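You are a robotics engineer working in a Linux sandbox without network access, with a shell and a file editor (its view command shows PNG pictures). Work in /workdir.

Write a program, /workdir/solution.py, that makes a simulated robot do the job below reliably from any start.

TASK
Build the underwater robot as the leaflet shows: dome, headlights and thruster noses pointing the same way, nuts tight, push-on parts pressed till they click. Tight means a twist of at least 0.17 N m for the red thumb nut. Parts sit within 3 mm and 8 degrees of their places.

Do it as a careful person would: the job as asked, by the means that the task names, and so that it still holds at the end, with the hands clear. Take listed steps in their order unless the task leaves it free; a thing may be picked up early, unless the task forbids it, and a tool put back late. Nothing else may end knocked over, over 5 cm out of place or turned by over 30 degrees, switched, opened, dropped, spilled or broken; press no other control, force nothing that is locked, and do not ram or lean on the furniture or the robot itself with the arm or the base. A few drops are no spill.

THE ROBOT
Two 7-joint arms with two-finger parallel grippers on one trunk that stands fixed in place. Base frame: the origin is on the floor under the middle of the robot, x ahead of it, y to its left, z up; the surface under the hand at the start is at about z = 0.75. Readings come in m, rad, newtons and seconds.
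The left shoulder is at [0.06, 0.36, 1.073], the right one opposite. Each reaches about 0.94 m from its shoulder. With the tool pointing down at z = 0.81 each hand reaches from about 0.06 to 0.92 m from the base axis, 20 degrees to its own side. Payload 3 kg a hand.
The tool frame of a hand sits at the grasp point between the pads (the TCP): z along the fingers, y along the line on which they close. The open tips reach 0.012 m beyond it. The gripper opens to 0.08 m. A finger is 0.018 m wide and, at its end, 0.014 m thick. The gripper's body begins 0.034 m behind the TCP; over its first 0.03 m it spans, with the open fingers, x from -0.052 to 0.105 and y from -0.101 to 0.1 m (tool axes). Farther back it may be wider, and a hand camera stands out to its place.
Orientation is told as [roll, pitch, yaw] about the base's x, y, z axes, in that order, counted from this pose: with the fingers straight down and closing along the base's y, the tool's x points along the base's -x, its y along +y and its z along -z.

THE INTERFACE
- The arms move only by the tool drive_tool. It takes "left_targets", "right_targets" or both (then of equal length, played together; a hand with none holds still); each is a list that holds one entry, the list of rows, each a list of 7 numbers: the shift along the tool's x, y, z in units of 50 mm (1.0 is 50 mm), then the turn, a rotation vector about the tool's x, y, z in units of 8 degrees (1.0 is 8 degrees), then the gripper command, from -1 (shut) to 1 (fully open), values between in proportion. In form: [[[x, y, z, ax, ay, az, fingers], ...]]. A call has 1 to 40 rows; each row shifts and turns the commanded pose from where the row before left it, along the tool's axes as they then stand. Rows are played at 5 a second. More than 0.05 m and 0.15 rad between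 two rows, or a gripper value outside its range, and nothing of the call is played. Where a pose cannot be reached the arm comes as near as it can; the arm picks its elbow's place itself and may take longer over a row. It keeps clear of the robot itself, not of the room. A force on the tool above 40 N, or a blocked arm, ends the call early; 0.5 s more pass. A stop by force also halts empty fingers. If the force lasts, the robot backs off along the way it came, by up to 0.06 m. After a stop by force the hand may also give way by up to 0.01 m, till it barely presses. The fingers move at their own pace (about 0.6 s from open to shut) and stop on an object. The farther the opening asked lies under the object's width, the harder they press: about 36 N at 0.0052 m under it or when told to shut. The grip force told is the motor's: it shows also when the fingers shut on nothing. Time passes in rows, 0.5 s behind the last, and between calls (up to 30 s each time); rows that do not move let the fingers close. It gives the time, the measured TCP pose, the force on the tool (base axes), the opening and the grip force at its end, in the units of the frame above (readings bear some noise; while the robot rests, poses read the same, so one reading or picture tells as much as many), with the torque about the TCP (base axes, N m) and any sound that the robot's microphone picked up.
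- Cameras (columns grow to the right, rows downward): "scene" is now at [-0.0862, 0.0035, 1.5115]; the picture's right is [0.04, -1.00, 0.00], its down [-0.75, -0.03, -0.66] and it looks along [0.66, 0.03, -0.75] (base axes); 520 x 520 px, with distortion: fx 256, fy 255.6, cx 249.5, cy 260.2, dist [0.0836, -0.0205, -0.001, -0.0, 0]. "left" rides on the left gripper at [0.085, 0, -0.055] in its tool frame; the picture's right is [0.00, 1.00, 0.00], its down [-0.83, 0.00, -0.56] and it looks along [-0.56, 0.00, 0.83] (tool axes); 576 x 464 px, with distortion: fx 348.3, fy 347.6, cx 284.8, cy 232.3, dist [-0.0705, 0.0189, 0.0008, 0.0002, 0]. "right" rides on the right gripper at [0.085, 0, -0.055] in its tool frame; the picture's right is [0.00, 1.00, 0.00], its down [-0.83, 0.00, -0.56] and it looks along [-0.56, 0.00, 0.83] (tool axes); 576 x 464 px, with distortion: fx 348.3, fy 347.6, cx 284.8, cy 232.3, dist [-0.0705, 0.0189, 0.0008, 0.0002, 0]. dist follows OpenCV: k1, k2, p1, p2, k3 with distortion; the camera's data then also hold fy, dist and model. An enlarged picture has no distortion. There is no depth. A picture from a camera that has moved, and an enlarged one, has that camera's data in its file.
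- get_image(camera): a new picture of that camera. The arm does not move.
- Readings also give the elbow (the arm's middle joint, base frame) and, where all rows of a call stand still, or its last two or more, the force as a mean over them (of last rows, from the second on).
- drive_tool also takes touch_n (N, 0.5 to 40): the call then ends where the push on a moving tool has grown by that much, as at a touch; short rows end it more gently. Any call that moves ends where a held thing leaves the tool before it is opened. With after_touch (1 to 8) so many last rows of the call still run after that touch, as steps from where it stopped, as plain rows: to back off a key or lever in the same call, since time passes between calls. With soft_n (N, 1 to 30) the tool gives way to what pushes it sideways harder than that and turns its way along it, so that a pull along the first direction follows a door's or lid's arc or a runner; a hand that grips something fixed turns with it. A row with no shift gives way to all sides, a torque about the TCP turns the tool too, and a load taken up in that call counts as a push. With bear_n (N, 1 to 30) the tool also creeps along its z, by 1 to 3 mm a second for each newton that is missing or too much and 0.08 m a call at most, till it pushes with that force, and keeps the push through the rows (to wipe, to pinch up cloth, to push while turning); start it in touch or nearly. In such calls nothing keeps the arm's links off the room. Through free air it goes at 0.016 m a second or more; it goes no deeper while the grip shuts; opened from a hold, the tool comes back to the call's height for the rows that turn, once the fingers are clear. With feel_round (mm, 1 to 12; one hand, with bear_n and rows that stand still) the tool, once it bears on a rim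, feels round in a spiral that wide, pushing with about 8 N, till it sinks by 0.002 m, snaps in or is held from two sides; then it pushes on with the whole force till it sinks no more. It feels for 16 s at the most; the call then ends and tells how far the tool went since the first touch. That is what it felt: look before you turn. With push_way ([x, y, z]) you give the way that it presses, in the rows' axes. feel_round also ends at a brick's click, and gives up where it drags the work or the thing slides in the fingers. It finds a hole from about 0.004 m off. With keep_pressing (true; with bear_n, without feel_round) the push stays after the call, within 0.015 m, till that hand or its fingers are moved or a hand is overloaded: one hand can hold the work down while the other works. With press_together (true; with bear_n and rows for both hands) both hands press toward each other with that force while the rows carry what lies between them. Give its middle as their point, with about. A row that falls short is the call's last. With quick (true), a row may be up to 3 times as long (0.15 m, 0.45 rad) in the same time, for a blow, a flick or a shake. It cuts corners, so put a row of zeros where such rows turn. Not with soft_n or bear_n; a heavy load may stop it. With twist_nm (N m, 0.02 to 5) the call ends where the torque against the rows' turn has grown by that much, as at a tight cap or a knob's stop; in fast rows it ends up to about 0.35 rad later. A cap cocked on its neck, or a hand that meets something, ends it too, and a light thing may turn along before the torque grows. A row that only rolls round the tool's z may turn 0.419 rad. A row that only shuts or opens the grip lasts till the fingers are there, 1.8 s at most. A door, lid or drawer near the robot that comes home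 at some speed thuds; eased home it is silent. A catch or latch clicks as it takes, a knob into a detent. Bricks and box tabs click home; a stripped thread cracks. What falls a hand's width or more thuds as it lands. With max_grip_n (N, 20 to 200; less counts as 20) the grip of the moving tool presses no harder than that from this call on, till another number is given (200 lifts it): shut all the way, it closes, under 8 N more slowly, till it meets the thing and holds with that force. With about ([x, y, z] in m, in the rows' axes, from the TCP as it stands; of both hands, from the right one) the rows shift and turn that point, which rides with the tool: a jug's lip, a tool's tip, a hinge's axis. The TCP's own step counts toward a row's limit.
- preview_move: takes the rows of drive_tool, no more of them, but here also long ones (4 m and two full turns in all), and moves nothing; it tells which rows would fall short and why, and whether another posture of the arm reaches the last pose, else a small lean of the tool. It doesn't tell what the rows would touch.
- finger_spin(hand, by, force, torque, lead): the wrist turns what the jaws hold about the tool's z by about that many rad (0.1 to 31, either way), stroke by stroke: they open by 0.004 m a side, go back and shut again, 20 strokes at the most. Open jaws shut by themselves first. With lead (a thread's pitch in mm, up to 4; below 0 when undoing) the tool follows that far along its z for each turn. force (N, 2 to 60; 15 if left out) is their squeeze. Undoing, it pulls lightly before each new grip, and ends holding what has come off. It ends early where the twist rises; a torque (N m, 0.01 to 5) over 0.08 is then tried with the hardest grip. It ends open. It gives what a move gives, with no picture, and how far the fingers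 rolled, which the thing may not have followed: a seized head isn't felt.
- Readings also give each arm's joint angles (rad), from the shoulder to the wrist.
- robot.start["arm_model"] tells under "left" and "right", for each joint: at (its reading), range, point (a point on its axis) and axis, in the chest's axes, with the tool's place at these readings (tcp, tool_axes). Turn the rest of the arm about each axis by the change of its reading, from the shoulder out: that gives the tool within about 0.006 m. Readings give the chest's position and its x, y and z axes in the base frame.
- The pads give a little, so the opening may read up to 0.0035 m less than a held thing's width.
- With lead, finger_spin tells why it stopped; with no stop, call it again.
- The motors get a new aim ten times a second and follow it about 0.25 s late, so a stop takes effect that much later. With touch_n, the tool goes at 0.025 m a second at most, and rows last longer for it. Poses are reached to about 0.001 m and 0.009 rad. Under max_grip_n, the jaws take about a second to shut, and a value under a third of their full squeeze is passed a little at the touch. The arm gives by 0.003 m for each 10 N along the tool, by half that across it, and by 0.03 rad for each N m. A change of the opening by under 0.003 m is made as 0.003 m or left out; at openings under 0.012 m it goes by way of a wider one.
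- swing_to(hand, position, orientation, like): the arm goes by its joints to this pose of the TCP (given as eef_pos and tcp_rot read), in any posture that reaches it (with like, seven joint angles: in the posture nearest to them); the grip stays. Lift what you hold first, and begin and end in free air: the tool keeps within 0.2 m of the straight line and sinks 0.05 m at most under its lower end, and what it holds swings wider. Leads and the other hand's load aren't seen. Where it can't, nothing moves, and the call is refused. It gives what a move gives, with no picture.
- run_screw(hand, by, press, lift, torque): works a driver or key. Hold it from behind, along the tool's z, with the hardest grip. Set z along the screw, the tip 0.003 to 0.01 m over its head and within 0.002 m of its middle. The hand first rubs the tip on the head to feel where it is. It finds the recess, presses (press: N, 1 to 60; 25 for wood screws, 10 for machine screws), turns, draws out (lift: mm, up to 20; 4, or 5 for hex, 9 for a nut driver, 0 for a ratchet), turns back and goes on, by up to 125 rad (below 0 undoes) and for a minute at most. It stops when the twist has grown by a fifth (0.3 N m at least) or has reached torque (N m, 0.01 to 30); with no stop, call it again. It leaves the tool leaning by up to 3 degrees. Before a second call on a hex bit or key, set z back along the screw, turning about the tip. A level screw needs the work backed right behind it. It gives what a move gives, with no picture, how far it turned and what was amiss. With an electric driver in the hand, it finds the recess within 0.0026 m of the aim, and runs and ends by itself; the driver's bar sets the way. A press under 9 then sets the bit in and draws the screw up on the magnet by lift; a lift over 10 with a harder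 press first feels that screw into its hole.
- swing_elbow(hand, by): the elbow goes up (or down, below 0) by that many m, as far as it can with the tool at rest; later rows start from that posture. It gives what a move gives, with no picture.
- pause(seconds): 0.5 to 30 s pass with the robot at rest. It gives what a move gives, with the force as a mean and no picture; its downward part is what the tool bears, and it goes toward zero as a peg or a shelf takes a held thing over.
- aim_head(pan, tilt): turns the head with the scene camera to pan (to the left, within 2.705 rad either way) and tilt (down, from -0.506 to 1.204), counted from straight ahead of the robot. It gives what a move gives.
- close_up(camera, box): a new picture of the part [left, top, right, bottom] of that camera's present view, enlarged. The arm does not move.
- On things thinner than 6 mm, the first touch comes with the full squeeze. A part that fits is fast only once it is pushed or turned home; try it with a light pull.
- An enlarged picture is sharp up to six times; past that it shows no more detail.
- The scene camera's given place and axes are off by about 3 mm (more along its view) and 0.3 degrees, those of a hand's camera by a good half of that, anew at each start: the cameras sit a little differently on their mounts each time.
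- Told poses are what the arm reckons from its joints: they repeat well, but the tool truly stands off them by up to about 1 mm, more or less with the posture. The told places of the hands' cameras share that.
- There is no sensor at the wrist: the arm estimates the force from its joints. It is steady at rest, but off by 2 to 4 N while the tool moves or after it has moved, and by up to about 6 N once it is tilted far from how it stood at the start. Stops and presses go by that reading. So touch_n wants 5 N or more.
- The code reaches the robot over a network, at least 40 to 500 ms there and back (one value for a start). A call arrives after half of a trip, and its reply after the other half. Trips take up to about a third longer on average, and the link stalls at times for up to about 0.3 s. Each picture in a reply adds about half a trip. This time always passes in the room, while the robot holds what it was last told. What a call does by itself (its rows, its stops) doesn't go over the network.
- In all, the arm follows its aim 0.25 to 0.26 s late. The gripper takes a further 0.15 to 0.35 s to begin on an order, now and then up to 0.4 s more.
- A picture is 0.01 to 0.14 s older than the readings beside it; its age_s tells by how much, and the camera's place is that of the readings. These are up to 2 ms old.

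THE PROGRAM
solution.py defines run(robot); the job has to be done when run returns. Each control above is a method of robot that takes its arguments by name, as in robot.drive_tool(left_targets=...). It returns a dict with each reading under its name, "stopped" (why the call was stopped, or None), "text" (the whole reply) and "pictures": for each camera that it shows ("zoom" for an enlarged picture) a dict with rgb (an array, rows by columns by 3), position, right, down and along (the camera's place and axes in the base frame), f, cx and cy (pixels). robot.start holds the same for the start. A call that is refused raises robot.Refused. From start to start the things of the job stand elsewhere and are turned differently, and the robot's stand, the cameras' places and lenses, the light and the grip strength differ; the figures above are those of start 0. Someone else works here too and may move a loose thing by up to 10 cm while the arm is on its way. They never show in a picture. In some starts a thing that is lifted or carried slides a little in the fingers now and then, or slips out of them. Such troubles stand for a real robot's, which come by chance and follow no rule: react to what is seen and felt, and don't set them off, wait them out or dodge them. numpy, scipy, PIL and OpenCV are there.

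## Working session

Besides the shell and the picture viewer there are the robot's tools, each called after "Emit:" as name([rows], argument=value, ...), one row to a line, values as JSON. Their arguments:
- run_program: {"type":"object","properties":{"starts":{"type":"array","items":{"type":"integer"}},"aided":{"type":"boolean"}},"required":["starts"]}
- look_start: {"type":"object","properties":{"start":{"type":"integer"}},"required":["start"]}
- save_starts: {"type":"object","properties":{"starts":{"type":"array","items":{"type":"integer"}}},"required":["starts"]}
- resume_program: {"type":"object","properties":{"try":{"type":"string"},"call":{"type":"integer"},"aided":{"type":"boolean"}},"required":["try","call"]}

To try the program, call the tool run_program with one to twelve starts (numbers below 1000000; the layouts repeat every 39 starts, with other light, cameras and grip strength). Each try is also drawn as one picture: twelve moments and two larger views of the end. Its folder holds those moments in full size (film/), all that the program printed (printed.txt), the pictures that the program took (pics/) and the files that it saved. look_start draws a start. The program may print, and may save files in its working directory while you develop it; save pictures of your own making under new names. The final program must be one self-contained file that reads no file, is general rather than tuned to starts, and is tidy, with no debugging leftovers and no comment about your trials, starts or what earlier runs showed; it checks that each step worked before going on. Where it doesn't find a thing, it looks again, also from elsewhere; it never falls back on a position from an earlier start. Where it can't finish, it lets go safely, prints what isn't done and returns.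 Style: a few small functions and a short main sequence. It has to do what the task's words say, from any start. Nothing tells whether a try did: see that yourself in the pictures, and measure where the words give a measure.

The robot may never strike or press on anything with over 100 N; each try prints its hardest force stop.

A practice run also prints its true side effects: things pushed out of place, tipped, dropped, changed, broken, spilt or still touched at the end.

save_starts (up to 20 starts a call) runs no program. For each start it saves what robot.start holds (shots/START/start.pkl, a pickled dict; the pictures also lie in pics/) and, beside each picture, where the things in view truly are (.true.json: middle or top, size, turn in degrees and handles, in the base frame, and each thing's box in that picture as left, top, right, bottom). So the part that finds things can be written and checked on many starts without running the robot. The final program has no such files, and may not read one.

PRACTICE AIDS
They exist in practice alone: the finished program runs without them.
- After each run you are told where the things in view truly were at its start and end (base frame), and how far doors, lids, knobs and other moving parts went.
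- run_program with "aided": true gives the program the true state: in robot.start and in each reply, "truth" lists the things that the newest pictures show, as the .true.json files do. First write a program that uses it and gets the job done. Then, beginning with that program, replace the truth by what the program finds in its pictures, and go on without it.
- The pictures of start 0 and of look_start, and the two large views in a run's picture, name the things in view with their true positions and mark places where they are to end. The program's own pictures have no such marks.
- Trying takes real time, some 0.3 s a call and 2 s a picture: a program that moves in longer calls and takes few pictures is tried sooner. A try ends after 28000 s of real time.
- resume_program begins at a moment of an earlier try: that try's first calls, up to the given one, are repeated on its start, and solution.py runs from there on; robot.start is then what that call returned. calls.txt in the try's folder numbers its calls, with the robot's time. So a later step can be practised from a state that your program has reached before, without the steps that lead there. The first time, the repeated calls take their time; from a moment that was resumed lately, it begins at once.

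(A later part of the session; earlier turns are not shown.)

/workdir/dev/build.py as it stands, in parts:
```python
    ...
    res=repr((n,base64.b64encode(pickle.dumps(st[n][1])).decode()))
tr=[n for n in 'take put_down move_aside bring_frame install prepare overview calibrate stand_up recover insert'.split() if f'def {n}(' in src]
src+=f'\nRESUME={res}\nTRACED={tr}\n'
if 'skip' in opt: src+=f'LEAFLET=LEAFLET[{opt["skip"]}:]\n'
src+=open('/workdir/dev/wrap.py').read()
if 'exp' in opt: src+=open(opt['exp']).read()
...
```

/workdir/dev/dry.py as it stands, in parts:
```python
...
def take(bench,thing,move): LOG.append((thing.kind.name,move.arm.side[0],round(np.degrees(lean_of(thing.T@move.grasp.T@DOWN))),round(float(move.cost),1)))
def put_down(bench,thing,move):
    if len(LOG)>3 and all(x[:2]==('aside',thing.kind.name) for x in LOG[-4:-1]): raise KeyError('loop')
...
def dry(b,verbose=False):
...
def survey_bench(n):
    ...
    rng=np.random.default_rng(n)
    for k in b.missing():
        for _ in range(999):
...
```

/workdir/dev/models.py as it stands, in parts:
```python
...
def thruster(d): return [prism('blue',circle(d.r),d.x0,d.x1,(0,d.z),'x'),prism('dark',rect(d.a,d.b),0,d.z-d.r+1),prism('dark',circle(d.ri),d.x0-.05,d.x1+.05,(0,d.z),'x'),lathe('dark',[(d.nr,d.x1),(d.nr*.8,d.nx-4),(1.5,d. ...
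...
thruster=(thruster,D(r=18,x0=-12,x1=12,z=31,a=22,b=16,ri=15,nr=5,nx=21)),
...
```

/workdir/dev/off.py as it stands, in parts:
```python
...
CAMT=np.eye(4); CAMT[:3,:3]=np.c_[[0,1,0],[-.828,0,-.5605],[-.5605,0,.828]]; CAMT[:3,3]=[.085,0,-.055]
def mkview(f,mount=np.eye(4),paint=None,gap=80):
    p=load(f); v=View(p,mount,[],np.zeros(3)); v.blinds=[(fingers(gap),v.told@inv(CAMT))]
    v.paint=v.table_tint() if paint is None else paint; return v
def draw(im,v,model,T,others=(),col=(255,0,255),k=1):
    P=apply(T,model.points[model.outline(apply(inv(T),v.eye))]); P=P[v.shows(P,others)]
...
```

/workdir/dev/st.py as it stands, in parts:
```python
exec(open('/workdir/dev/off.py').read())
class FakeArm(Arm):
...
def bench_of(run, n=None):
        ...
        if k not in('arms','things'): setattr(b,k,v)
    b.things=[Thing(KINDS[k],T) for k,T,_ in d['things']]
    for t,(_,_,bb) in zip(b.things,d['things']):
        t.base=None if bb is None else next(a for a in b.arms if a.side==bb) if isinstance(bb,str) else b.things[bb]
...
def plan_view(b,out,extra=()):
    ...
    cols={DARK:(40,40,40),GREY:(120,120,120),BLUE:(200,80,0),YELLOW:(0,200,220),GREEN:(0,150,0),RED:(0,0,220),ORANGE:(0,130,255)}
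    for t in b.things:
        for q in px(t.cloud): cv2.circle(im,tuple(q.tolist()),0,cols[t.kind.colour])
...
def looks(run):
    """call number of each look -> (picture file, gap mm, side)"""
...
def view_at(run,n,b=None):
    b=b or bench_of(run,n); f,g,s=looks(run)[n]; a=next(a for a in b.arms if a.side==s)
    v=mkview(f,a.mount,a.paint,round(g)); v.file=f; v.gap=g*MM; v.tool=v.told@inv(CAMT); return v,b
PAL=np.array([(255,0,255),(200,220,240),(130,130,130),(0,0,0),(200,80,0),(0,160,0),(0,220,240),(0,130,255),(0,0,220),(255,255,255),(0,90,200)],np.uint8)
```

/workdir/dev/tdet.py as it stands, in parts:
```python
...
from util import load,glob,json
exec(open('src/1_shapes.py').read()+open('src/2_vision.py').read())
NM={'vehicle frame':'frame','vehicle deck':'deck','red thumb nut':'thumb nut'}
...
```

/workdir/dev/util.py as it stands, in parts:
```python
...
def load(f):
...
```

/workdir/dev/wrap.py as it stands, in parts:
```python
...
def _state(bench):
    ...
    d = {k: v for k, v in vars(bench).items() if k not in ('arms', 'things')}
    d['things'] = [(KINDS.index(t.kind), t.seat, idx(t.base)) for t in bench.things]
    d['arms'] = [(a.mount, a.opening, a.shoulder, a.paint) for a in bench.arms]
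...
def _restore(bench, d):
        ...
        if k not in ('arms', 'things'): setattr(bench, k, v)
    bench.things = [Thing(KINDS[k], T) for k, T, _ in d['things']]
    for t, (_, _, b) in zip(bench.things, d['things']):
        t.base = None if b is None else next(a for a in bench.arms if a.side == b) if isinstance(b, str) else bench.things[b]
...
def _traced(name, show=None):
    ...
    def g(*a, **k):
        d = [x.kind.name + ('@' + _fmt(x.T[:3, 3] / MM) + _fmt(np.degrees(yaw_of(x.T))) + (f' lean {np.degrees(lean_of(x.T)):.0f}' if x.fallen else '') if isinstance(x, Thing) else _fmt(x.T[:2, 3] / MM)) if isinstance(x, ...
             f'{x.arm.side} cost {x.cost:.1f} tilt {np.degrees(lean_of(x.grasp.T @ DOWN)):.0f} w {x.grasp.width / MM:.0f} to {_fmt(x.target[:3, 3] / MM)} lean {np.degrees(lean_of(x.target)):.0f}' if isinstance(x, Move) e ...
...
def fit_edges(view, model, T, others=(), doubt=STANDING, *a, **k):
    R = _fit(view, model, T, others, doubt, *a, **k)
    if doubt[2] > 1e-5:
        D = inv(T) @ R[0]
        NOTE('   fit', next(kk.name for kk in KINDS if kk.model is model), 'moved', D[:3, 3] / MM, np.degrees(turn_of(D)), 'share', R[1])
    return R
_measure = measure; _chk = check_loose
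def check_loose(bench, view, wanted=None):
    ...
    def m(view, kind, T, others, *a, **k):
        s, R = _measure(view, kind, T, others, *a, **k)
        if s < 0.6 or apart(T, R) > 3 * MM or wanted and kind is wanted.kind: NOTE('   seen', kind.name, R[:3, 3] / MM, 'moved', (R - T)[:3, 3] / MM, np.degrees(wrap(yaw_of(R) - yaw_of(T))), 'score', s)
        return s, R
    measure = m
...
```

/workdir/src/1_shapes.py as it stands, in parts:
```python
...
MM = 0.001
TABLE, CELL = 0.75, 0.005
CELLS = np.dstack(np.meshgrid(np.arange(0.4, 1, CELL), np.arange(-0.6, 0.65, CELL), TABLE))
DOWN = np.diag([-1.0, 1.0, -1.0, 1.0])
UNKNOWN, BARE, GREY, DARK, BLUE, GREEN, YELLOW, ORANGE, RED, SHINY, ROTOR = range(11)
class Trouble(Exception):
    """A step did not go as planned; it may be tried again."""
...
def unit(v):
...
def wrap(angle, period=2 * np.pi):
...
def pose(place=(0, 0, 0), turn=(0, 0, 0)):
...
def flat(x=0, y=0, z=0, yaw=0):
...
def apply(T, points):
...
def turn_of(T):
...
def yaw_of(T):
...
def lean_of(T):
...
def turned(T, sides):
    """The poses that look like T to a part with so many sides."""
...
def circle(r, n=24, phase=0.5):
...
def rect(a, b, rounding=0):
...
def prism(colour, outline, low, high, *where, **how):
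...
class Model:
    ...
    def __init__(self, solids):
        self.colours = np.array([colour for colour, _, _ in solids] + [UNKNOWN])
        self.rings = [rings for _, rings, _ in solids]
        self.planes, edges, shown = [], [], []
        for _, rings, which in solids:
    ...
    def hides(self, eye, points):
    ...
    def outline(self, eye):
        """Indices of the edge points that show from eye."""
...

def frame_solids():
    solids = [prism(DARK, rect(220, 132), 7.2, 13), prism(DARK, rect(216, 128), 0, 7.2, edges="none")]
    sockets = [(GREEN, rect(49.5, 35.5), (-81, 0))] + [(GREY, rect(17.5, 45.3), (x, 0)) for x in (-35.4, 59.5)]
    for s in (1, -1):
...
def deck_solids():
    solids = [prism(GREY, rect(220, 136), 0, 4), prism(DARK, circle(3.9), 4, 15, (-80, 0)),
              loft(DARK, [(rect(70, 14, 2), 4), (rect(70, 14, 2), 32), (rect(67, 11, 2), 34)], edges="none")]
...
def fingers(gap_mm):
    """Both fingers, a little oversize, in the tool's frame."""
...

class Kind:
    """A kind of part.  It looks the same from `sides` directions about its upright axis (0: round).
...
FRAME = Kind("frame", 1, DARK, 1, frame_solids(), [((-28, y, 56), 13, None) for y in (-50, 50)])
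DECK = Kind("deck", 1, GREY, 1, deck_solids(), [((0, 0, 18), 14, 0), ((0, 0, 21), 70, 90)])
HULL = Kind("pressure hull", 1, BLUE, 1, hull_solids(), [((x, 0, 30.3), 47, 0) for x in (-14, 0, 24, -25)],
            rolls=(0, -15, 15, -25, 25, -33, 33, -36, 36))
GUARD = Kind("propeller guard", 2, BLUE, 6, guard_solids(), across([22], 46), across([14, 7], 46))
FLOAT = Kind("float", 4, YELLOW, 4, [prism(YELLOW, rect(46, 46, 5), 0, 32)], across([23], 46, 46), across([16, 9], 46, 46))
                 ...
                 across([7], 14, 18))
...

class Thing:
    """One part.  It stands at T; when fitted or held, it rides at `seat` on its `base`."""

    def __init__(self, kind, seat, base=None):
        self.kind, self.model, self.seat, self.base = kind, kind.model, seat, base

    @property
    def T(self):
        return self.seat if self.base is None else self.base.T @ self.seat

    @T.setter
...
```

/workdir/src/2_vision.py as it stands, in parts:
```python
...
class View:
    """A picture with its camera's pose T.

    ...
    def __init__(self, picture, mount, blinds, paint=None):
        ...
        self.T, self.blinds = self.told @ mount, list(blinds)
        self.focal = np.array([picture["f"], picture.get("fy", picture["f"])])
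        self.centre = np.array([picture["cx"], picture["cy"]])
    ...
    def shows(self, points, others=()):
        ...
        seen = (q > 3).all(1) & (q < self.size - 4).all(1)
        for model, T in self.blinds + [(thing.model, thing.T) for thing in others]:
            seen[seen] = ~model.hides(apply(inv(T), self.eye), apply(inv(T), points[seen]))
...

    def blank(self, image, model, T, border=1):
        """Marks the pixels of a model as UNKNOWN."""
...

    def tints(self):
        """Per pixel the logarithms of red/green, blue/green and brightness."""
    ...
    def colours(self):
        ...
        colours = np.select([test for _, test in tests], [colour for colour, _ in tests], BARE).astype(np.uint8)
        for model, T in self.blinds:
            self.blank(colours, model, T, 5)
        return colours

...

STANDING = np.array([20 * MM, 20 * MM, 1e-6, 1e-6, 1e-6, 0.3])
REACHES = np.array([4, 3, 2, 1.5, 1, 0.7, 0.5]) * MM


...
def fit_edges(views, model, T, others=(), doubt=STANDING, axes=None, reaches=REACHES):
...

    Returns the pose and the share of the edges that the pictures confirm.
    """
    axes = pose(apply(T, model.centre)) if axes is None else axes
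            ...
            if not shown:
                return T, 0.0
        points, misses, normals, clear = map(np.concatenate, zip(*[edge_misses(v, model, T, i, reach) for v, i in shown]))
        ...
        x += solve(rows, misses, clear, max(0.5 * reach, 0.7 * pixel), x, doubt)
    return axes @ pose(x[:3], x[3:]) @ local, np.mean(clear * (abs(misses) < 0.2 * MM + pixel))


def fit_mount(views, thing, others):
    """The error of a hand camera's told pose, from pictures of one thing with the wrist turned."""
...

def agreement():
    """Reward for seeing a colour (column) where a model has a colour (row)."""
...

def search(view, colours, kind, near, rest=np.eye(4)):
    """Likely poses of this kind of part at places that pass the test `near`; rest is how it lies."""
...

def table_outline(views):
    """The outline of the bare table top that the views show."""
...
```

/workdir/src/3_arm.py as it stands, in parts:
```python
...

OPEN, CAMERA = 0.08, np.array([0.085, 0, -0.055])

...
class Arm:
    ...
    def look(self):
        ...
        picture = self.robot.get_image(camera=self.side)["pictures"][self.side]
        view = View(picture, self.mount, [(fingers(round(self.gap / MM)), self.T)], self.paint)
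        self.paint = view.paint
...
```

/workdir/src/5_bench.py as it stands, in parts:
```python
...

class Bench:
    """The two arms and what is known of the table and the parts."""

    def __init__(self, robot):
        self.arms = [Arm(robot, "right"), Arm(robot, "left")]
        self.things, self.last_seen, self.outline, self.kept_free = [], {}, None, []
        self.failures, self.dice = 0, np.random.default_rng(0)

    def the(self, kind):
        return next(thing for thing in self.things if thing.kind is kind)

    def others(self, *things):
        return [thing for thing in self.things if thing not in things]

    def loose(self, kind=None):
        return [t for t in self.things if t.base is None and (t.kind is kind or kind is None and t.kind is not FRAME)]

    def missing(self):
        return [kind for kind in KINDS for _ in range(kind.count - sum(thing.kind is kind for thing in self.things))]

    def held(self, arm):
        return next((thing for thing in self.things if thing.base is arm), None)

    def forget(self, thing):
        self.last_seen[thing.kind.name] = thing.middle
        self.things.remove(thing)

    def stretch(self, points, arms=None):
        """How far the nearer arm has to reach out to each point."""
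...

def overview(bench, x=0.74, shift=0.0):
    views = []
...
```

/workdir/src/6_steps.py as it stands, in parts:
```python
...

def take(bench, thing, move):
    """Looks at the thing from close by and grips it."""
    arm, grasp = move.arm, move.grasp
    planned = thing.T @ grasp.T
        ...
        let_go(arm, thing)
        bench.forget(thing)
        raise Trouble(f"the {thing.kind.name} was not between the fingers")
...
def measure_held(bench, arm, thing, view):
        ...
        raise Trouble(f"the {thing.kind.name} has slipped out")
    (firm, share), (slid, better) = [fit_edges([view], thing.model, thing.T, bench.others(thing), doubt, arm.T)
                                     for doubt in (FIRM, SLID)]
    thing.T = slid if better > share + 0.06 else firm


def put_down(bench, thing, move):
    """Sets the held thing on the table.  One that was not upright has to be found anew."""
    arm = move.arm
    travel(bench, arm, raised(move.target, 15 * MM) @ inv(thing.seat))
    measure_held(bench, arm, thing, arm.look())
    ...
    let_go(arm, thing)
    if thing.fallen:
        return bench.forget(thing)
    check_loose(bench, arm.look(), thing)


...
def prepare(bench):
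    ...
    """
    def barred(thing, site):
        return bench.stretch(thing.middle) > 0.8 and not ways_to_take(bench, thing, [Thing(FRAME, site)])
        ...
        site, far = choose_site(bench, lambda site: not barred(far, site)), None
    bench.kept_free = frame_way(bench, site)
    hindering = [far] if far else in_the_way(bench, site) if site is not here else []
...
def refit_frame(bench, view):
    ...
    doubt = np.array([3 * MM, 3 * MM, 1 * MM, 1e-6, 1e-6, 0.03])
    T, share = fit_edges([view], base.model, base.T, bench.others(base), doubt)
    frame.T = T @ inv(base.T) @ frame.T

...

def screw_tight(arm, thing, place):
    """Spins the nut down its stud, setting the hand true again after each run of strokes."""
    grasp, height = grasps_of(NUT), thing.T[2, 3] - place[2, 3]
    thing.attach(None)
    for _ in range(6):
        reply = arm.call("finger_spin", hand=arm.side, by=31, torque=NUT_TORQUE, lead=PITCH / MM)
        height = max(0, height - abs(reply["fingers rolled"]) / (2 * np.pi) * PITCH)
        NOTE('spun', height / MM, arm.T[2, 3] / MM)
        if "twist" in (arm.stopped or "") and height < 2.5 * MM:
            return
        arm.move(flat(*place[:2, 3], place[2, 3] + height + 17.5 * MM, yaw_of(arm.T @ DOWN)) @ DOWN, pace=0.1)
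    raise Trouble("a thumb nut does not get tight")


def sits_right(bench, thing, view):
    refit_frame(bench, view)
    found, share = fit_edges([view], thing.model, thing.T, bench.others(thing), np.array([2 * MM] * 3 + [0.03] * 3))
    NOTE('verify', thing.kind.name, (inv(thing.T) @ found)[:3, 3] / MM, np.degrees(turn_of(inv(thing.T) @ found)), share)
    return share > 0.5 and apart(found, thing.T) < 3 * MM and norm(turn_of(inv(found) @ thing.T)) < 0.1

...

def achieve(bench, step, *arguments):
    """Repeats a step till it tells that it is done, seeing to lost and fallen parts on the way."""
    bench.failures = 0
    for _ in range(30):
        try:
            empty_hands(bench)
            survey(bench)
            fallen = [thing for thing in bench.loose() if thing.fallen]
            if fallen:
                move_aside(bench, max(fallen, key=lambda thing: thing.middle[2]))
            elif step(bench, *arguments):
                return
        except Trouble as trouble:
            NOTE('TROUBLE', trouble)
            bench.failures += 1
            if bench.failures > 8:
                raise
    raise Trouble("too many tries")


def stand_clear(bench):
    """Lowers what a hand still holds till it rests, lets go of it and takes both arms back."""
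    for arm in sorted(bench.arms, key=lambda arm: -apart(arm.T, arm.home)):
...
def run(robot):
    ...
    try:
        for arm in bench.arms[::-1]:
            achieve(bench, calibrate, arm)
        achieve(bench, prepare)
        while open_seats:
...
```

View /tmp/a.png

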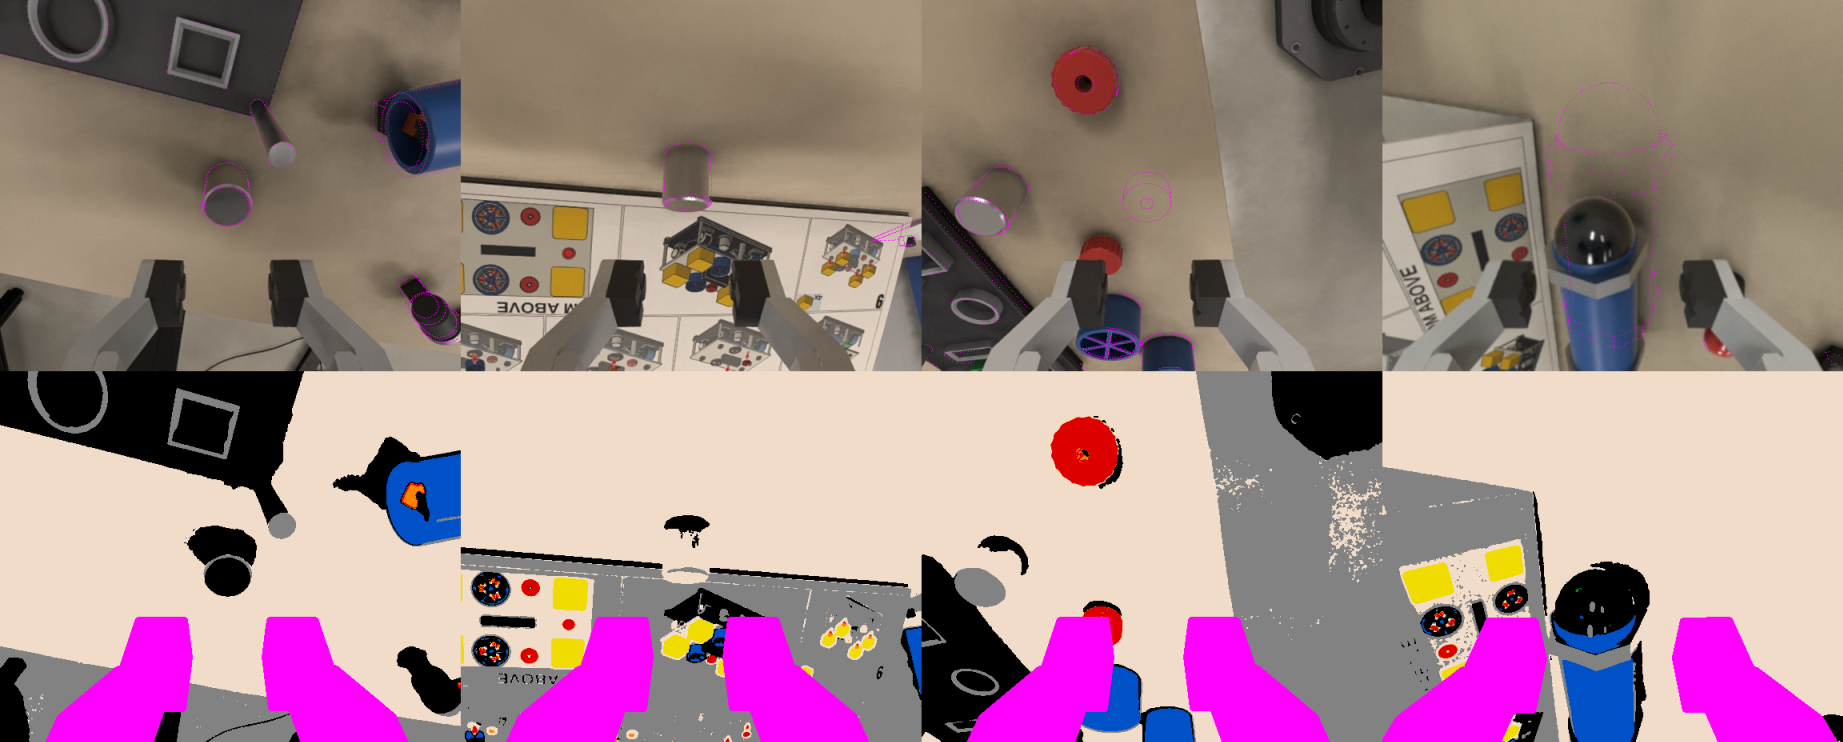

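```bash
cd /workdir; python3 - <<'E'
exec(open('/workdir/dev/st.py').read())
for s in (0,4,5,14,15,17):
    run=f'020_start{s}'; L=looks(run); txt=open(f'runs/{run}/log.txt').read()
    for m in re.finditer(r'#(\d+) \d+s > take thruster@\[(\S+) (\S+).*tilt (\d+) w (\d+)',txt):
        n=min(k for k in L if k>int(m[1])); v,b=view_at(run,n)
        t=min(b.loose(THRUSTER),key=lambda t:norm(t.T[:2,3]/MM-[float(m[2]),float(m[3])])); o=b.others(t); col=colours_without(v,o); r=[]
        for turn in (0,np.pi):
            F,e=fit_edges([v],t.model,t.T@flat(yaw=turn),o,reaches=np.r_[t.model.radius/12,REACHES]); r.append((match_colours(v,col,THRUSTER,F,least=.2)[0],e))
        r.sort(key=lambda x:-(.7*x[0]+.3*x[1])); print(s,n,'tilt',m[4],'w',m[5],np.array(r).ravel())
E
```

```text
0 233 tilt 21 w 26 [0.84 0.99 0.65 0.9 ]
0 236 tilt 21 w 26 [0.9  0.92 0.71 0.88]
0 398 tilt 0 w 26 [0.87 0.93 0.72 0.79]
0 419 tilt 0 w 26 [0.87 0.94 0.8  0.78]
0 422 tilt 0 w 26 [0.87 0.89 0.8  0.77]
4 39 tilt 0 w 36 [0.87 0.93 0.63 0.99]
4 42 tilt 0 w 26 [0.9  0.9  0.8  0.78]
5 63 tilt 0 w 26 [0.92 0.8  0.67 0.72]
5 68 tilt 0 w 26 [0.86 0.93 0.75 0.82]
5 132 tilt 0 w 26 [0.83 0.95 0.74 0.8 ]
5 409 tilt 0 w 26 [0.92 0.93 0.77 0.82]
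5 428 tilt 0 w 26 [0.92 0.85 0.68 0.75]
14 39 tilt 0 w 36 [0.86 0.95 0.63 0.99]
14 44 tilt 0 w 26 [0.94 0.89 0.7  0.77]
14 233 tilt 0 w 26 [0.92 0.89 0.71 0.79]
15 73 tilt 7 w 36 [0.79 0.93 0.49 0.98]
15 76 tilt 7 w 36 [0.81 0.92 0.5  0.98]
15 216 tilt 0 w 26 [0.82 0.83 0.87 0.72]
15 235 tilt 0 w 26 [0.93 0.82 0.68 0.7 ]
17 58 tilt 0 w 36 [0.88 0.87 0.63 0.96]
17 63 tilt 0 w 26 [0.83 0.9  0.76 0.75]
17 237 tilt 0 w 26 [0.88 0.87 0.68 0.72]
17 258 tilt 0 w 26 [0.96 0.85 0.7  0.76]
```

```bash
cd /workdir; rm -rf /tmp/src_v2; cp -r src /tmp/src_v2; python3 - <<'E'
import re
def sub(f,a,b,n=1):
    s=open(f).read(); assert s.count(a)>=1,(f,a); open(f,'w').write(s.replace(a,b) if n==0 else s.replace(a,b,n))
def between(f,a,b,new):
    s=open(f).read(); i=s.index(a); j=s.index(b,i) if b else len(s); open(f,'w').write(s[:i]+new+s[j:])
f='src/1_shapes.py'
sub(f,'''        self.colours = np.array([colour for colour, _, _ in solids] + [UNKNOWN])
        self.rings = [rings for _, rings, _ in solids]
''','''        self.solids, self.colours = solids, np.array([colour for colour, _, _ in solids] + [UNKNOWN])
''')
sub(f,'''def frame_solids():
    solids = [prism(DARK, rect(220, 132), 7.2, 13), prism(DARK, rect(216, 128), 0, 7.2, edges="none")]
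''','''def plate(colour, length, width, low, high):
    """A slab, with unseen ribs that put sample points all over its face."""
    ribs = [prism(colour, rect(length - 4, y), high - 1, high, edges="none") for y in range(14, width, 28)]
    return [prism(colour, rect(length, width), low, high)] + ribs


def frame_solids():
    solids = plate(DARK, 220, 132, 7.2, 13) + [prism(DARK, rect(216, 128), 0, 7.2, edges="none")]
''')
sub(f,'''    solids = [prism(GREY, rect(220, 136), 0, 4), prism(DARK, circle(3.9), 4, 15, (-80, 0)),''','''    solids = [*plate(GREY, 220, 136, 0, 4), prism(DARK, circle(3.9), 4, 15, (-80, 0)),''')
sub(f,'''class Kind:''','''def pad_edges(gap):
    """Points on the plainest edges of both pads, and the edges' directions, in the tool's frame."""
    lines = np.array([[9, 3, 9.8, 9, 7.3, 9.8], [9, 9.3, 6.8, 9, 9.3, -3.5], [6, 8, -5.5, -5.7, 8, -5.5],
                      [-7.7, 7, -5.5, -7.7, 2, -5.5]]).reshape(-1, 2, 3) * MM + [0, gap / 2, 0]
    start, end = np.vstack([lines, lines * [1, -1, 1]]).transpose(1, 0, 2)
    return np.linspace(start, end, 10).reshape(-1, 3), np.tile(unit(end - start), (10, 1))


class Kind:''')
between(f,'class Thing:','    @property\n    def T','''class Thing:
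    """One part.  It stands at T; when fitted or held, it rides at `seat` on its `base`.

    A lost part has to be looked for; T then tells where it was last seen, if it ever was.
    """

    def __init__(self, kind, seat=None, base=None):
        self.kind, self.model, self.seat, self.base, self.lost = kind, kind.model, seat, base, seat is None

''')
sub(f,'''    @property
    def middle(self):''','''    def forget(self):
        self.attach(None)
        self.lost = True

    @property
    def middle(self):''')

f='src/2_vision.py'
between(f,'    """A picture with its','        self.focal','''    """A hand camera's picture with the camera's pose T; paint is the table's tint, if that is known."""

    def __init__(self, picture, mount, tool, gap, paint=None):
        axes = np.c_[picture["right"], picture["down"], picture["along"]]
        self.told = pose(picture["position"], turn_of(axes))
        self.T, self.tool, self.gap, self.fingers = self.told @ mount, tool, gap, fingers(round(gap / MM))
''')
sub(f,'self.blinds + [(thing.model','[(self.fingers, self.tool)] + [(thing.model')
between(f,'    def blank(','    def tints','''    def blank(self, image, solids, T, border):
        """Marks the pixels of these solids as UNKNOWN."""
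        for _, rings, _ in solids:
            hull = cv2.convexHull(self.pixels(apply(T, rings.reshape(-1, 3))).round().astype(np.int32))
            cv2.fillConvexPoly(image, hull, UNKNOWN)
            cv2.polylines(image, [hull], True, UNKNOWN, border)

''')
sub(f,'''        for model, T in self.blinds:
            self.blank(colours, model, T, 5)
''','''        self.blank(colours, self.fingers.solids, self.tool, 5)
''')
sub(f,'''STANDING = np.array([20 * MM, 20 * MM, 1e-6, 1e-6, 1e-6, 0.3])
''','''STANDING = np.array([20 * MM, 20 * MM, 1e-6, 1e-6, 1e-6, 0.3])
TUMBLED = np.array([8 * MM, 8 * MM, 8 * MM, 0.3, 0.3, 0.3])
''')
sub(f,'''    Returns the pose and the share of the edges that the pictures confirm.
''','''    Returns the pose, and for each edge point how far the pictures confirm it (0 to 1).
''')
sub(f,'return T, 0.0','return T, np.zeros(1)')
sub(f,'np.mean(clear * (abs(misses) < 0.2 * MM + pixel))','clear * (abs(misses) < 0.2 * MM + pixel)')
between(f,'def fit_mount','def agreement','''def fit_mount(views):
    """The error of a hand camera's told pose, from where the hand's own pads show in its pictures."""
    x, doubt = np.zeros(6), np.array([1.2 * MM, 1.2 * MM, 2 * MM, 0.003, 0.003, 0.003])
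    for reach in np.r_[6 * MM, 5 * MM, REACHES]:
        found = []
        for view in views:
            view.T = view.told @ pose(x[:3], x[3:])
            points, tangents = pad_edges(view.gap)
            points = apply(view.tool, points)
            misses, normals, clear = edge_offsets(view, points, tangents @ view.tool[:3, :3].T, reach)
            found.append((-motion_rows(view.T, points, normals), misses, clear))
        rows, misses, clear = map(np.concatenate, zip(*found))
        x += solve(rows, misses, 4 * clear, 0.5 * reach, x, doubt)
    NOTE('mount', x / MM, np.mean(clear * (abs(misses) < 0.3 * MM)))
    if np.mean(clear * (abs(misses) < 0.3 * MM)) < 0.6:
        raise Trouble("the finger pads do not show well")
    return pose(x[:3], x[3:])


''')
between(f,'def search(','def table_outline','''def search(view, colours, kind, near):
    """Likely poses of an upright part of this kind at places that pass the test `near`."""
    size, centre, found = kind.model.radius, kind.model.centre, []
    mask = cv2.morphologyEx((colours == kind.colour).astype(np.uint8), cv2.MORPH_OPEN, np.ones((3, 3)))
    count, blobs, stats, middles = cv2.connectedComponentsWithStats(cv2.dilate(mask, np.ones((5, 5))))
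    yaws = np.arange(0, 2 * np.pi / kind.sides, 0.13 if size > 0.1 else 0.26) if kind.sides else [0]
    for blob in range(1, count):
        at = view.ground(middles[blob], TABLE + centre[2])[0]
        span = size * view.focal[0] / norm(at - view.eye)
        if not near(at) or stats[blob, cv2.CC_STAT_AREA] < 0.3 * span ** 2:
            continue
        step = int(np.clip(span / 7, 1, 6))
        x, y, w, h = stats[blob, :4]
        filled = cv2.dilate((blobs[y:y + h, x:x + w] == blob).astype(np.uint8), np.ones((int(span) // 2 + 1,) * 2))
        anchors = np.argwhere(filled[::step, ::step])[:, ::-1] * step + [x, y]
        anchors = anchors[norm(anchors - middles[blob], axis=1).argsort()[:900 if max(w, h) > 2 * span else 150]]
        tries = [match_colours(view, colours, kind, flat(*at, yaw) @ pose(-centre), anchors) for yaw in yaws]
        found += sorted(tries, key=lambda t: -t[0])[:3]
    return [T for score, T in sorted(found, key=lambda t: -t[0])[:6] if score > 0.25]


def colours_without(view, things):
    colours = view.colours.copy()
    for thing in things:
        view.blank(colours, thing.model.solids, thing.T, 3)
    return colours


Fit = namedtuple("Fit", "score edges T")


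def measure(views, kind, T, others, least=0.7):
    """Fits a part that rests at about T: how well it matches in all, the share of its edges that show, its pose."""
    maps, reaches = [colours_without(view, others) for view in views], np.r_[kind.model.radius / 12, REACHES]
    fits, doubt = [], STANDING * [1, 1, 1, 1, 1, 1 if kind.sides or T[2, 2] < 0.99 else 1e-6]
    for turn in (0, 20, 40) if kind is GUARD else (0,):
        fitted, edges = fit_edges(views, kind.model, T @ flat(yaw=np.radians(turn)), others, doubt, reaches=reaches)
        match = np.mean([match_colours(view, colours, kind, fitted, least=least)[0] for view, colours in zip(views, maps)])
        fitted = min(turned(fitted, kind.sides or 1), key=lambda alike: norm(turn_of(inv(T) @ alike)))
        fits.append(Fit(0.7 * match + 0.3 * edges.mean(), edges.mean(), fitted))
    return max(fits, key=lambda fit: fit.score)


def detect(views, kind, others):
    """The pose of the best-fitting upright part of this kind that is none of the others, or None."""
    fits = [Fit(0.55, 0, None)]
    for view in views:
        def near(at):
            distances = [norm(other.eye - at) for other in views if other.shows(at[None])[0]]
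            return norm(view.eye - at) < min(distances, default=0) + 0.03 and 0.5 < at[0] < 1 and abs(at[1]) < 0.6

        fits += [measure([view], kind, T, others) for T in search(view, colours_without(view, others), kind, near)]
    return max(fits, key=lambda fit: fit.score).T


''')
s=open(f).read()+'''# ---------------------------------------------------------------- parts that lie anyhow

def strays(view, colour, things):
    """Marks the pixels of this colour that none of the things accounts for."""
    mask = (view.colours == colour).astype(np.uint8)
    for thing in things:
        alike = [solid for solid in thing.model.solids
                 if colour == DARK or solid[0] != DARK and AGREEMENT[solid[0], colour] > -1]
        view.blank(mask, alike, thing.T, 4)
    return mask


def likely_spots(views, thing, others, outline):
    """Points where stray patches of a lost part's colour meet, the likeliest first."""
    zone = np.c_[np.minimum(outline[:, 0, 0], 0.92), outline[:, 0, 1], np.full(len(outline), TABLE)]
    spots, votes = np.vstack([CELLS + [0, 0, z] for z in np.arange(0.01, 0.13, 0.01)]), []
    for view in views:
        mask = strays(view, thing.kind.colour, others)
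        mask &= cv2.fillPoly(np.zeros_like(mask), [view.pixels(zone).astype(np.int32)], 1)
        blurred = cv2.GaussianBlur(mask.astype(np.float32), (0, 0), thing.model.radius * view.focal[0])
        votes.append(view.sample(blurred, view.pixels(spots)))
    votes = np.sort(votes, 0)
    votes = (0.3 * votes[-1] + votes[-2]) / (1 + (norm(spots - thing.middle, axis=2) / 0.2) ** 2)
    for _ in range(3):
        spot = spots.reshape(-1, 3)[votes.argmax()]
        NOTE('spot', spot / MM, votes.max())
        yield spot
        votes[norm((spots - spot)[..., :2], axis=2) < 0.04] = 0


def colours_at(view, kind, others, height):
    """The view's colours without what may hide a part at this height, or be taken for it."""
    pixels = np.mgrid[:view.size[1]:4, :view.size[0]:4][::-1].transpose(1, 2, 0) + 1.5
    seen = view.shows(view.ground(pixels, height), others).reshape(pixels.shape[:2]).astype(np.uint8)
    seen = cv2.resize(seen, view.size.tolist(), interpolation=cv2.INTER_NEAREST)
    return view.colours * seen * ((view.colours != kind.colour) | strays(view, kind.colour, others))


def attitudes(kind):
    """Turns about a part's middle that cover all the ways in which it can lie."""
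    step = np.pi / (24 if kind is DECK else 8)
    for lean in np.arange({DECK: 2, WEIGHT: 5}.get(kind, 9)) * step:
        spins = int(np.ceil(2 * np.pi / step * np.sin(lean) / (kind.sides or np.inf) - 1e-6)) or 1
        for spin, yaw in product(np.arange(spins) * 2 * np.pi / (kind.sides or 1) / spins, np.arange(0, 6.2, step)):
            yield flat(yaw=yaw) @ pose(turn=(lean, 0, 0)) @ flat(yaw=spin) @ pose(-kind.model.centre)


def line_up(views, maps, kind, T):
    """Shifts a part from T to where its colours match best in all the views together."""
    middle, rows, ends = apply(T, kind.model.centre), [], []
    window = np.mgrid[-7:8, -7:8].reshape(2, -1).T / 7 * (10 * MM + kind.model.radius / 3)
    for view, colours in zip(views, maps):
        anchors = view.pixels(middle) + window * view.focal / norm(middle - view.eye)
        ray = unit(apply(match_colours(view, colours, kind, T, anchors)[1], kind.model.centre) - view.eye)
        rows.append(np.eye(3) - np.outer(ray, ray))
        ends.append(rows[-1] @ view.eye)
    T = pose(np.linalg.solve(sum(rows), sum(ends)) - middle) @ T
    return match_all(views, maps, kind, T), T


def match_all(views, maps, kind, T):
    return np.mean([match_colours(view, colours, kind, T)[0] for view, colours in zip(views, maps)])


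def identify(views, kind, spot, others):
    """The pose of a part that lies anyhow near the spot, or None if it is not there."""
    maps, fits = [colours_at(view, kind, others, spot[2]) for view in views], []
    guesses = sorted((line_up(views, maps, kind, pose(spot) @ turn) for turn in attitudes(kind)), key=lambda t: -t[0])
    for _, T in guesses[:40]:
        T, edges = fit_edges(views, kind.model, T, others, TUMBLED, reaches=np.r_[kind.model.radius / 8, 5 * MM, REACHES])
        fits.append((match_all(views, maps, kind, T), (2 * edges - 1).sum(), edges.mean(), T))
    most = max(max(fit[1] for fit in fits), 1)
    match, _, edges, T = max(fits, key=lambda fit: fit[0] + fit[1] / most)
    NOTE('identified', kind.name, T[:3, 3] / MM, 'lean', np.degrees(lean_of(T)), 'match', match, 'edges', edges)
    if edges < 0.6:
        return None
    return T if Thing(kind, T).fallen else flat(*T[:2, 3], TABLE, yaw_of(T))


'''
s=s.replace("        match = np.mean([match_colours(view, colours, kind, fitted, least=least)[0] for view, colours in zip(views, maps)])\n","        match = match_all(views, maps, kind, fitted, least)\n")
old=s[s.index('def match_all'):s.index('def identify')]
s=s.replace(old,'').replace('def search(','''def match_all(views, maps, kind, T, least=0.7):
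    return np.mean([match_colours(view, colours, kind, T, least=least)[0] for view, colours in zip(views, maps)])


def search(''')
open(f,'w').write(s)

f='src/3_arm.py'
sub(f,'View(picture, self.mount, [(fingers(round(self.gap / MM)), self.T)], self.paint)','View(picture, self.mount, self.T, self.gap, self.paint)')
sub(f,'OPEN, CAMERA = 0.08, np.array([0.085, 0, -0.055])','OPEN, CAMERA, GAZE = 0.08, np.array([0.085, 0, -0.055]), np.array([-0.56, 0, 0.828])')

f='src/5_bench.py'
between(f,'class Bench:','    def stretch','''class Bench:
    """The two arms and what is known of the table and the parts."""

    def __init__(self, robot):
        self.arms = [Arm(robot, "right"), Arm(robot, "left")]
        self.things = [Thing(kind) for kind in KINDS for _ in range(kind.count)]
        self.outline, self.kept_free, self.failures, self.dice = None, [], 0, np.random.default_rng(0)

    def the(self, kind):
        return next(thing for thing in self.things if thing.kind is kind)

    def others(self, *things):
        return [thing for thing in self.things if thing not in things and not thing.lost]

    def loose(self, kind=None):
        return [thing for thing in self.others(self.the(FRAME)) if thing.base is None and kind in (None, thing.kind)]

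    def fitted(self):
        return [thing for thing in self.things if isinstance(thing.base, Thing)]

    def missing(self):
        return [thing for thing in self.things if thing.lost]

    def held(self, arm):
        return next((thing for thing in self.things if thing.base is arm), None)

''')
between(f,'def overview',None,'''def overview(bench, x, shift):
    """Four pictures of the table from above, which also tell how the cameras sit on the hands."""
    views = []
    for arm, ys in zip(bench.arms, [(-0.02, -0.24), (0.17, 0.38)]):
        for y in ys:
            arm.opening = OPEN
            travel(bench, arm, looking_down(x, y + shift, 0.42, np.pi))
            views.append(arm.look())
        arm.mount = fit_mount(views[-2:])
    return views


def look_round(bench, kind, spot):
    """Close pictures of a spot from three sides, as far as the nearer arm gets round it."""
    arm, others = min(bench.arms, key=lambda arm: norm(arm.shoulder - spot)), bench.others()
    points, poses, views = cloud_of(others), [], []
    for far, roll, pitch, heading in product((0.16, 0.24), (-0.5, 0, 0.5), (-0.2, 0, 0.3, 0.6), np.arange(0, 6.2, np.pi / 8)):
        T = flat(*spot, heading) @ pose(turn=(roll, pitch, 0)) @ DOWN @ pose(-CAMERA - (far + 1.5 * kind.model.radius) * GAZE)
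        hidden = any(thing.model.hides(apply(inv(thing.T) @ T, CAMERA), apply(inv(thing.T), spot[None]))[0]
                     for thing in others if norm(thing.middle - spot) > 0.01)
        cost = hand_cost(arm, T, OPEN, points, 15 * MM)
        poses += [(0.05 * cost + 2 * far + hidden, T)] * int(cost < np.inf)
    for side in circle(0.6, 3) if poses else ():
        arm.opening = OPEN
        travel(bench, arm, min(poses, key=lambda p: p[0] + norm(p[1][:2, :3] @ GAZE - side))[1])
        views.append(arm.look())
    if not views:
        raise Trouble(f"there is no way to look at the {kind.name}")
    return views


def check_frame(bench, views):
    """Finds the frame, with all that is on it, if it is not where it is thought to be."""
    frame, on_it = bench.the(FRAME), bench.fitted()
    solids = [(colour, apply(inv(frame.T) @ thing.T, rings), edges) for thing in on_it for colour, rings, edges in thing.model.solids]
    whole = Kind("frame", 1, GREY if bench.the(DECK) in on_it else DARK, 1, frame.model.solids + solids, [])
    others = bench.others(frame, *on_it)
    if frame.lost or max(measure([view], whole, frame.T, others).score for view in views) < 0.55:
        T = detect(views, whole, others)
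        frame.seat, frame.lost = frame.seat if T is None else T, T is None


def find(bench, views, thing):
    """Looks for a lost part: as it stands in the overview, or else, once it has been seen, from close by."""
    kind, others = thing.kind, bench.others()
    T = detect(views, kind, others) if thing.seat is None or kind is DECK else None
    if T is not None and kind is THRUSTER:
        views = look_round(bench, kind, apply(T, kind.model.centre))
        fits = [measure(views, kind, either, others) for either in turned(T, 2)]
        NOTE('nose', [fit[:2] for fit in fits])
        T = max(fits, key=lambda fit: fit.score).T
    for spot in likely_spots(views, thing, others, bench.outline) if T is None and thing.seat is not None else ():
        T = identify(look_round(bench, kind, spot), kind, spot, others)
        if T is not None:
            break
    if T is not None:
        thing.T, thing.lost = T, False


def survey(bench):
    """Looks over the table, from other places if need be, till every part is known."""
    for x, shift in [(0.74, 0), (0.66, 0.08), (0.8, -0.08)]:
        views = overview(bench, x, shift + 0.01 * bench.failures)
        bench.outline = table_outline(views) if bench.outline is None else bench.outline
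        check_frame(bench, views)
        for view in views:
            check_loose(bench, view)
        for thing in bench.missing() if not bench.the(FRAME).lost else ():
            find(bench, views, thing)
        if not bench.missing():
            return
    raise Trouble("not found: " + ", ".join(thing.kind.name for thing in bench.missing()))


def check_loose(bench, view, wanted=None):
    """Measures the wanted part and the loose ones that the view shows well; forgets those that are gone."""
    for thing in bench.loose() + [wanted] * (wanted is bench.the(FRAME)):
        others = bench.others(thing)
        clear = unit(view.eye - thing.middle)[2] > 0.6 and view.shows(thing.cloud[::7], others).mean() > 0.85
        if thing is wanted or clear and not thing.fallen:
            fit = measure([view], thing.kind, thing.T, others, least=0.2)
            if fit.score > 0.45 or thing is wanted and fit.edges > 0.7:
                thing.T = fit.T
            elif thing is wanted or fit.score < 0.15 and fit.edges < 0.6:
                thing.forget()
    if wanted and bench.missing():
        raise Trouble(f"a {bench.missing()[0].kind.name} is not where it was")


''')

f='src/6_steps.py'
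sub(f,'bench.forget(thing)','thing.forget()',0)
sub(f,'''    (firm, share), (slid, better) = [''','''    (firm, edges), (slid, better) = [''')
sub(f,'better > share + 0.06','better.mean() > edges.mean() + 0.06')
sub(f,'''    T, share = fit_edges([view], base.model, base.T, bench.others(base), doubt)
''','''    T, edges = fit_edges([view], base.model, base.T, bench.others(base), doubt)
    if edges.mean() < 0.45:
        raise Trouble("the frame is not where it was")
''')
sub(f,'found, share = fit_edges','found, edges = fit_edges')
sub(f,'found)), share)','found)), edges.mean())')
sub(f,'return share > 0.5','return edges.mean() > 0.5')
between(f,'def screw_tight','def sits_right','''def screw_tight(arm, thing, place):
    """Spins the nut down its stud, setting the open hand true again after each run of strokes."""
    height = thing.T[2, 3] - place[2, 3]
    thing.attach(None)
    for _ in range(8):
        reply = arm.call("finger_spin", hand=arm.side, by=31, torque=NUT_TORQUE, lead=PITCH / MM)
        height = max(0, height - abs(reply["fingers rolled"]) / (2 * np.pi) * PITCH)
        NOTE('spun', height / MM, arm.T[2, 3] / MM)
        if "twist" in (arm.stopped or "") and height < 2.5 * MM:
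            return
        arm.opening = 36 * MM
        arm.move(flat(*place[:2, 3], place[2, 3] + height + 17.5 * MM, yaw_of(arm.T @ DOWN)) @ DOWN, touch_n=10)
    raise Trouble("a thumb nut does not get tight")


''')
between(f,'    def barred(','    bench.kept_free','''    def ways(thing, *sites):
        return len(ways_to_take(bench, thing, [Thing(FRAME, site) for site in sites]))

    def barred(thing, site, enough=6):
        return bench.stretch(thing.middle) > 0.8 and ways(thing, site) < min(enough, ways(thing))

    here = bench.the(FRAME).T
    site = here if within_reach(bench, here, 0.795) else choose_site(bench, lambda site: within_reach(bench, site))
    far = next((thing for thing in bench.loose() if barred(thing, site)), None)
    if far and barred(far, here, 1):
        site, far = choose_site(bench, lambda site: not barred(far, site)), None
''')
between(f,'def achieve','def stand_clear','''def achieve(bench, step, *arguments):
    """Repeats a step till it tells that it is done, seeing to lost and fallen parts on the way."""
    bench.failures, upset = 0, False
    for _ in range(40):
        try:
            empty_hands(bench)
            if upset or bench.missing():
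                survey(bench)
            upset, fallen = False, [thing for thing in bench.loose() if thing.fallen]
            if fallen:
                move_aside(bench, max(fallen, key=lambda thing: thing.middle[2]))
            elif step(bench, *arguments):
                return
        except Trouble as trouble:
            NOTE('TROUBLE', trouble)
            bench.failures, upset = bench.failures + 1, True
            if bench.failures > 8:
                raise
    raise Trouble("too many tries")


''')
sub(f,'''        for arm in bench.arms[::-1]:
            achieve(bench, calibrate, arm)
''','')
sub(f,'''    """Sets the held thing on the table.  One that was not upright has to be found anew."""
    arm = move.arm
''','''    """Sets the held thing on the table."""
    arm = move.arm
''')
sub(f,'''    if thing.fallen:
        return thing.forget()
    check_loose(bench, arm.look(), thing)
''','''    if anew:
        return thing.forget()
    check_loose(bench, arm.look(), thing)
''')
sub(f,'def put_down(bench, thing, move):\n    """Sets the held thing on the table."""','def put_down(bench, thing, move, anew):\n    """Sets the held thing on the table; `anew` tells that it may not stay as it is put and has to be found again."""')
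sub(f,'''    take(bench, thing, move)
    put_down(bench, thing, move)
''','''    toppled = lean_of(thing.T) > 0.1
    take(bench, thing, move)
    put_down(bench, thing, move, toppled)
''')
sub(f,'            put_down(bench, thing, move)','            put_down(bench, thing, move, lean_of(move.target) > 0.1)')

# dev helpers
f='dev/off.py'
between(f,'def mkview','def draw','''def mkview(f,mount=np.eye(4),paint=None,gap=80):
    p=load(f); told=pose(p['position'],turn_of(np.c_[p['right'],p['down'],p['along']]))
    return View(p,mount,told@inv(CAMT),gap*MM,paint)
''')
f='dev/st.py'
sub(f,'for k,T,_ in','for k,T,*_ in'); sub(f,"for t,(_,_,bb) in zip(b.things,d['things']):","for t,(_,_,bb,*l) in zip(b.things,d['things']):\n        t.lost=bool(l and l[0])")
sub(f,'for t in b.things:','for t in b.others():'); sub(f,"a.paint,round(g)); v.file=f; v.gap=g*MM; v.tool=v.told@inv(CAMT);","a.paint,g); v.file=f;")
f='dev/wrap.py'
sub(f,"idx(t.base)) for t in","idx(t.base), t.lost) for t in"); sub(f,"for k, T, _ in d","for k, T, *_ in d")
sub(f,"for t, (_, _, b) in zip(bench.things, d['things']):","for t, (_, _, b, lost) in zip(bench.things, d['things']):\n        t.lost = lost")
sub(f,"'share', R[1])","'share', R[1].mean())"); sub(f,"if doubt[2] > 1e-5:","if 1e-5 < doubt[2] < 5 * MM:")
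sub(f,"s, R = _measure(view, kind, T, others, *a, **k)","F = _measure(view, kind, T, others, *a, **k); s, e, R = F")
sub(f,"'score', s)\n        return s, R","'score', s, e)\n        return F")
sub(f,"if isinstance(x, (Thing, Seat)) else","if isinstance(x, Seat) or isinstance(x, Thing) and x.seat is not None else")
f='dev/build.py'
sub(f,"overview calibrate stand_up recover insert","overview look_round insert")
f='dev/dry.py'
sub(f,'def put_down(bench,thing,move):','def put_down(bench,thing,move,anew):')
sub(f,'for k in b.missing():','for k in [k for k in KINDS for _ in range(k.count-sum(t.kind is k for t in b.things))]:')
E
cat > /tmp/e1.py <<'E'

def EXPERIMENT(robot):
    """drops each kind on purpose, tilted, and lets the recovery stand it up"""
    bench = Bench(robot); done = lambda b: True
    achieve(bench, done)
    n = int(abs(robot.start['left_eef_pos'][0]) * 1e4) % 2
    for kind in [[THRUSTER, BEACON, FLOAT, NUT, WEIGHT], [HEADLIGHT, BATTERY, GUARD, PROPELLER, HULL]][n]:
        try:
            thing = min(bench.loose(kind), key=lambda t: bench.stretch(t.middle))
            ways = ways_to_take(bench, thing, bench.others(thing))
            move = move_to_free_place(bench, thing, ways)
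            take(bench, thing, move); arm = move.arm
            c = apply(move.target, kind.model.centre) + [0.02, 0, 0.04]
            T = raised(move.target, 0.04) @ inv(thing.seat); T[0, 3] += 0.02
            ax = T[:3, 1] * (1 if (pose(turn=T[:3, 1]) @ T)[0, 2] > (pose(turn=-T[:3, 1]) @ T)[0, 2] else -1)
            travel(bench, arm, pose(c) @ pose(turn=ax * 0.95) @ pose(-c) @ T)
            arm.grip(OPEN); NOTE('DROPPED', kind.name); thing.forget()
            achieve(bench, done)
            NOTE('RECOVERED', kind.name)
        except Trouble as e:
            NOTE('FAILED', kind.name, e)
            bench.things = [t for t in bench.things if not t.lost and not t.fallen] 
    stand_clear(bench)
E
python3 dev/build.py exp=/tmp/e1.py; python3 - <<'E'
exec(open('/workdir/dev/st.py').read())
import pickle
for n in range(20):
    s=pickle.load(open(f'/workdir/shots/{n}/start.pkl','rb')); print(n,int(abs(s['left_eef_pos'][0])*1e4)%2,end='; ')
def NOTE(*a): print(*a)
run='020_start5'; L=looks(run); ns=sorted(L)[:4]; b=bench_of(run,ns[-1])
vs=[view_at(run,n)[0] for n in ns]
fit_mount(vs[:2]); fit_mount(vs[2:])
b.things=[Thing(k) for k in KINDS for _ in range(k.count)]; b.outline=table_outline(vs); t0=time.time()
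check_frame(b,vs); print(b.the(FRAME).T[:3,3])
for t in b.missing(): t.T=detect(vs,t.kind,b.others()); t.lost=False; print(t.kind.name,t.middle/MM)
print(time.time()-t0)
t=b.loose(THRUSTER)[0]; t.forget(); t0=time.time(); list(likely_spots(vs,t,b.others(),b.outline)); print(t.middle,time.time()-t0)
print([len(list(attitudes(k))) for k in KINDS],[len(k.model.cloud) for k in KINDS])
t0=time.time(); identify(vs[:2],THRUSTER,t.middle,b.others()); print(time.time()-t0)
E
```

```text
0 0; 1 1; 2 1; 3 1; 4 1; 5 1; 6 1; 7 0; 8 0; 9 0; 10 0; 11 0; 12 1; 13 1; 14 0; 15 0; 16 1; 17 0; 18 0; 19 1; mount [ 2.79 -2.46  0.37  0.64  2.47 -0.22] 1.0
mount [-0.57  0.31 -3.68 -1.19 -1.54 -2.86] 1.0
[0.83 0.09 0.75]
deck [912.05 359.8  767.  ]
pressure hull [ 875.2  -140.93  778.35]
propeller guard [701.02  91.06 764.1 ]
propeller guard [632.75 149.13 764.1 ]
float [761.53 425.55 766.  ]
float [760.25 316.45 766.  ]
float [658.62 237.42 766.  ]
float [684.26 323.59 766.  ]
thruster [597.71 -65.08 774.42]
thruster [717.04 -84.65 774.42]
battery pack [ 855.05 -305.96  767.6 ]
beacon [ 733.43 -258.79  775.17]
thumb nut [705.38  29.27 757.5 ]
thumb nut [ 749.98 -211.7   757.5 ]
propeller [ 690.19 -301.93  759.5 ]
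propeller [ 592.31 -179.83  759.5 ]
headlight [ 798.99 -329.41  768.72]
headlight [ 804.17 -278.19  768.72]
ballast weight [ 771.65 -155.55  764.05]
ballast weight [796.65 -89.13 764.05]
52.235987424850464
spot [605. -65. 810.] 0.23110421434126344
spot [570. -85. 760.] 0.09995929715899708
spot [645. -60. 870.] 0.06509297115125935
[ 0.6  -0.07  0.77] 0.9695818424224854
[1376, 384, 1376, 304, 384, 1376, 736, 144, 144, 512, 1376, 80] [5358, 3100, 1921, 489, 232, 523, 228, 449, 224, 188, 418, 316]
identified thruster [587.45 -67.88 737.68] lean 6.330369547660605 match 0.33892953141468235 edges 0.8090254
25.102898836135864
```

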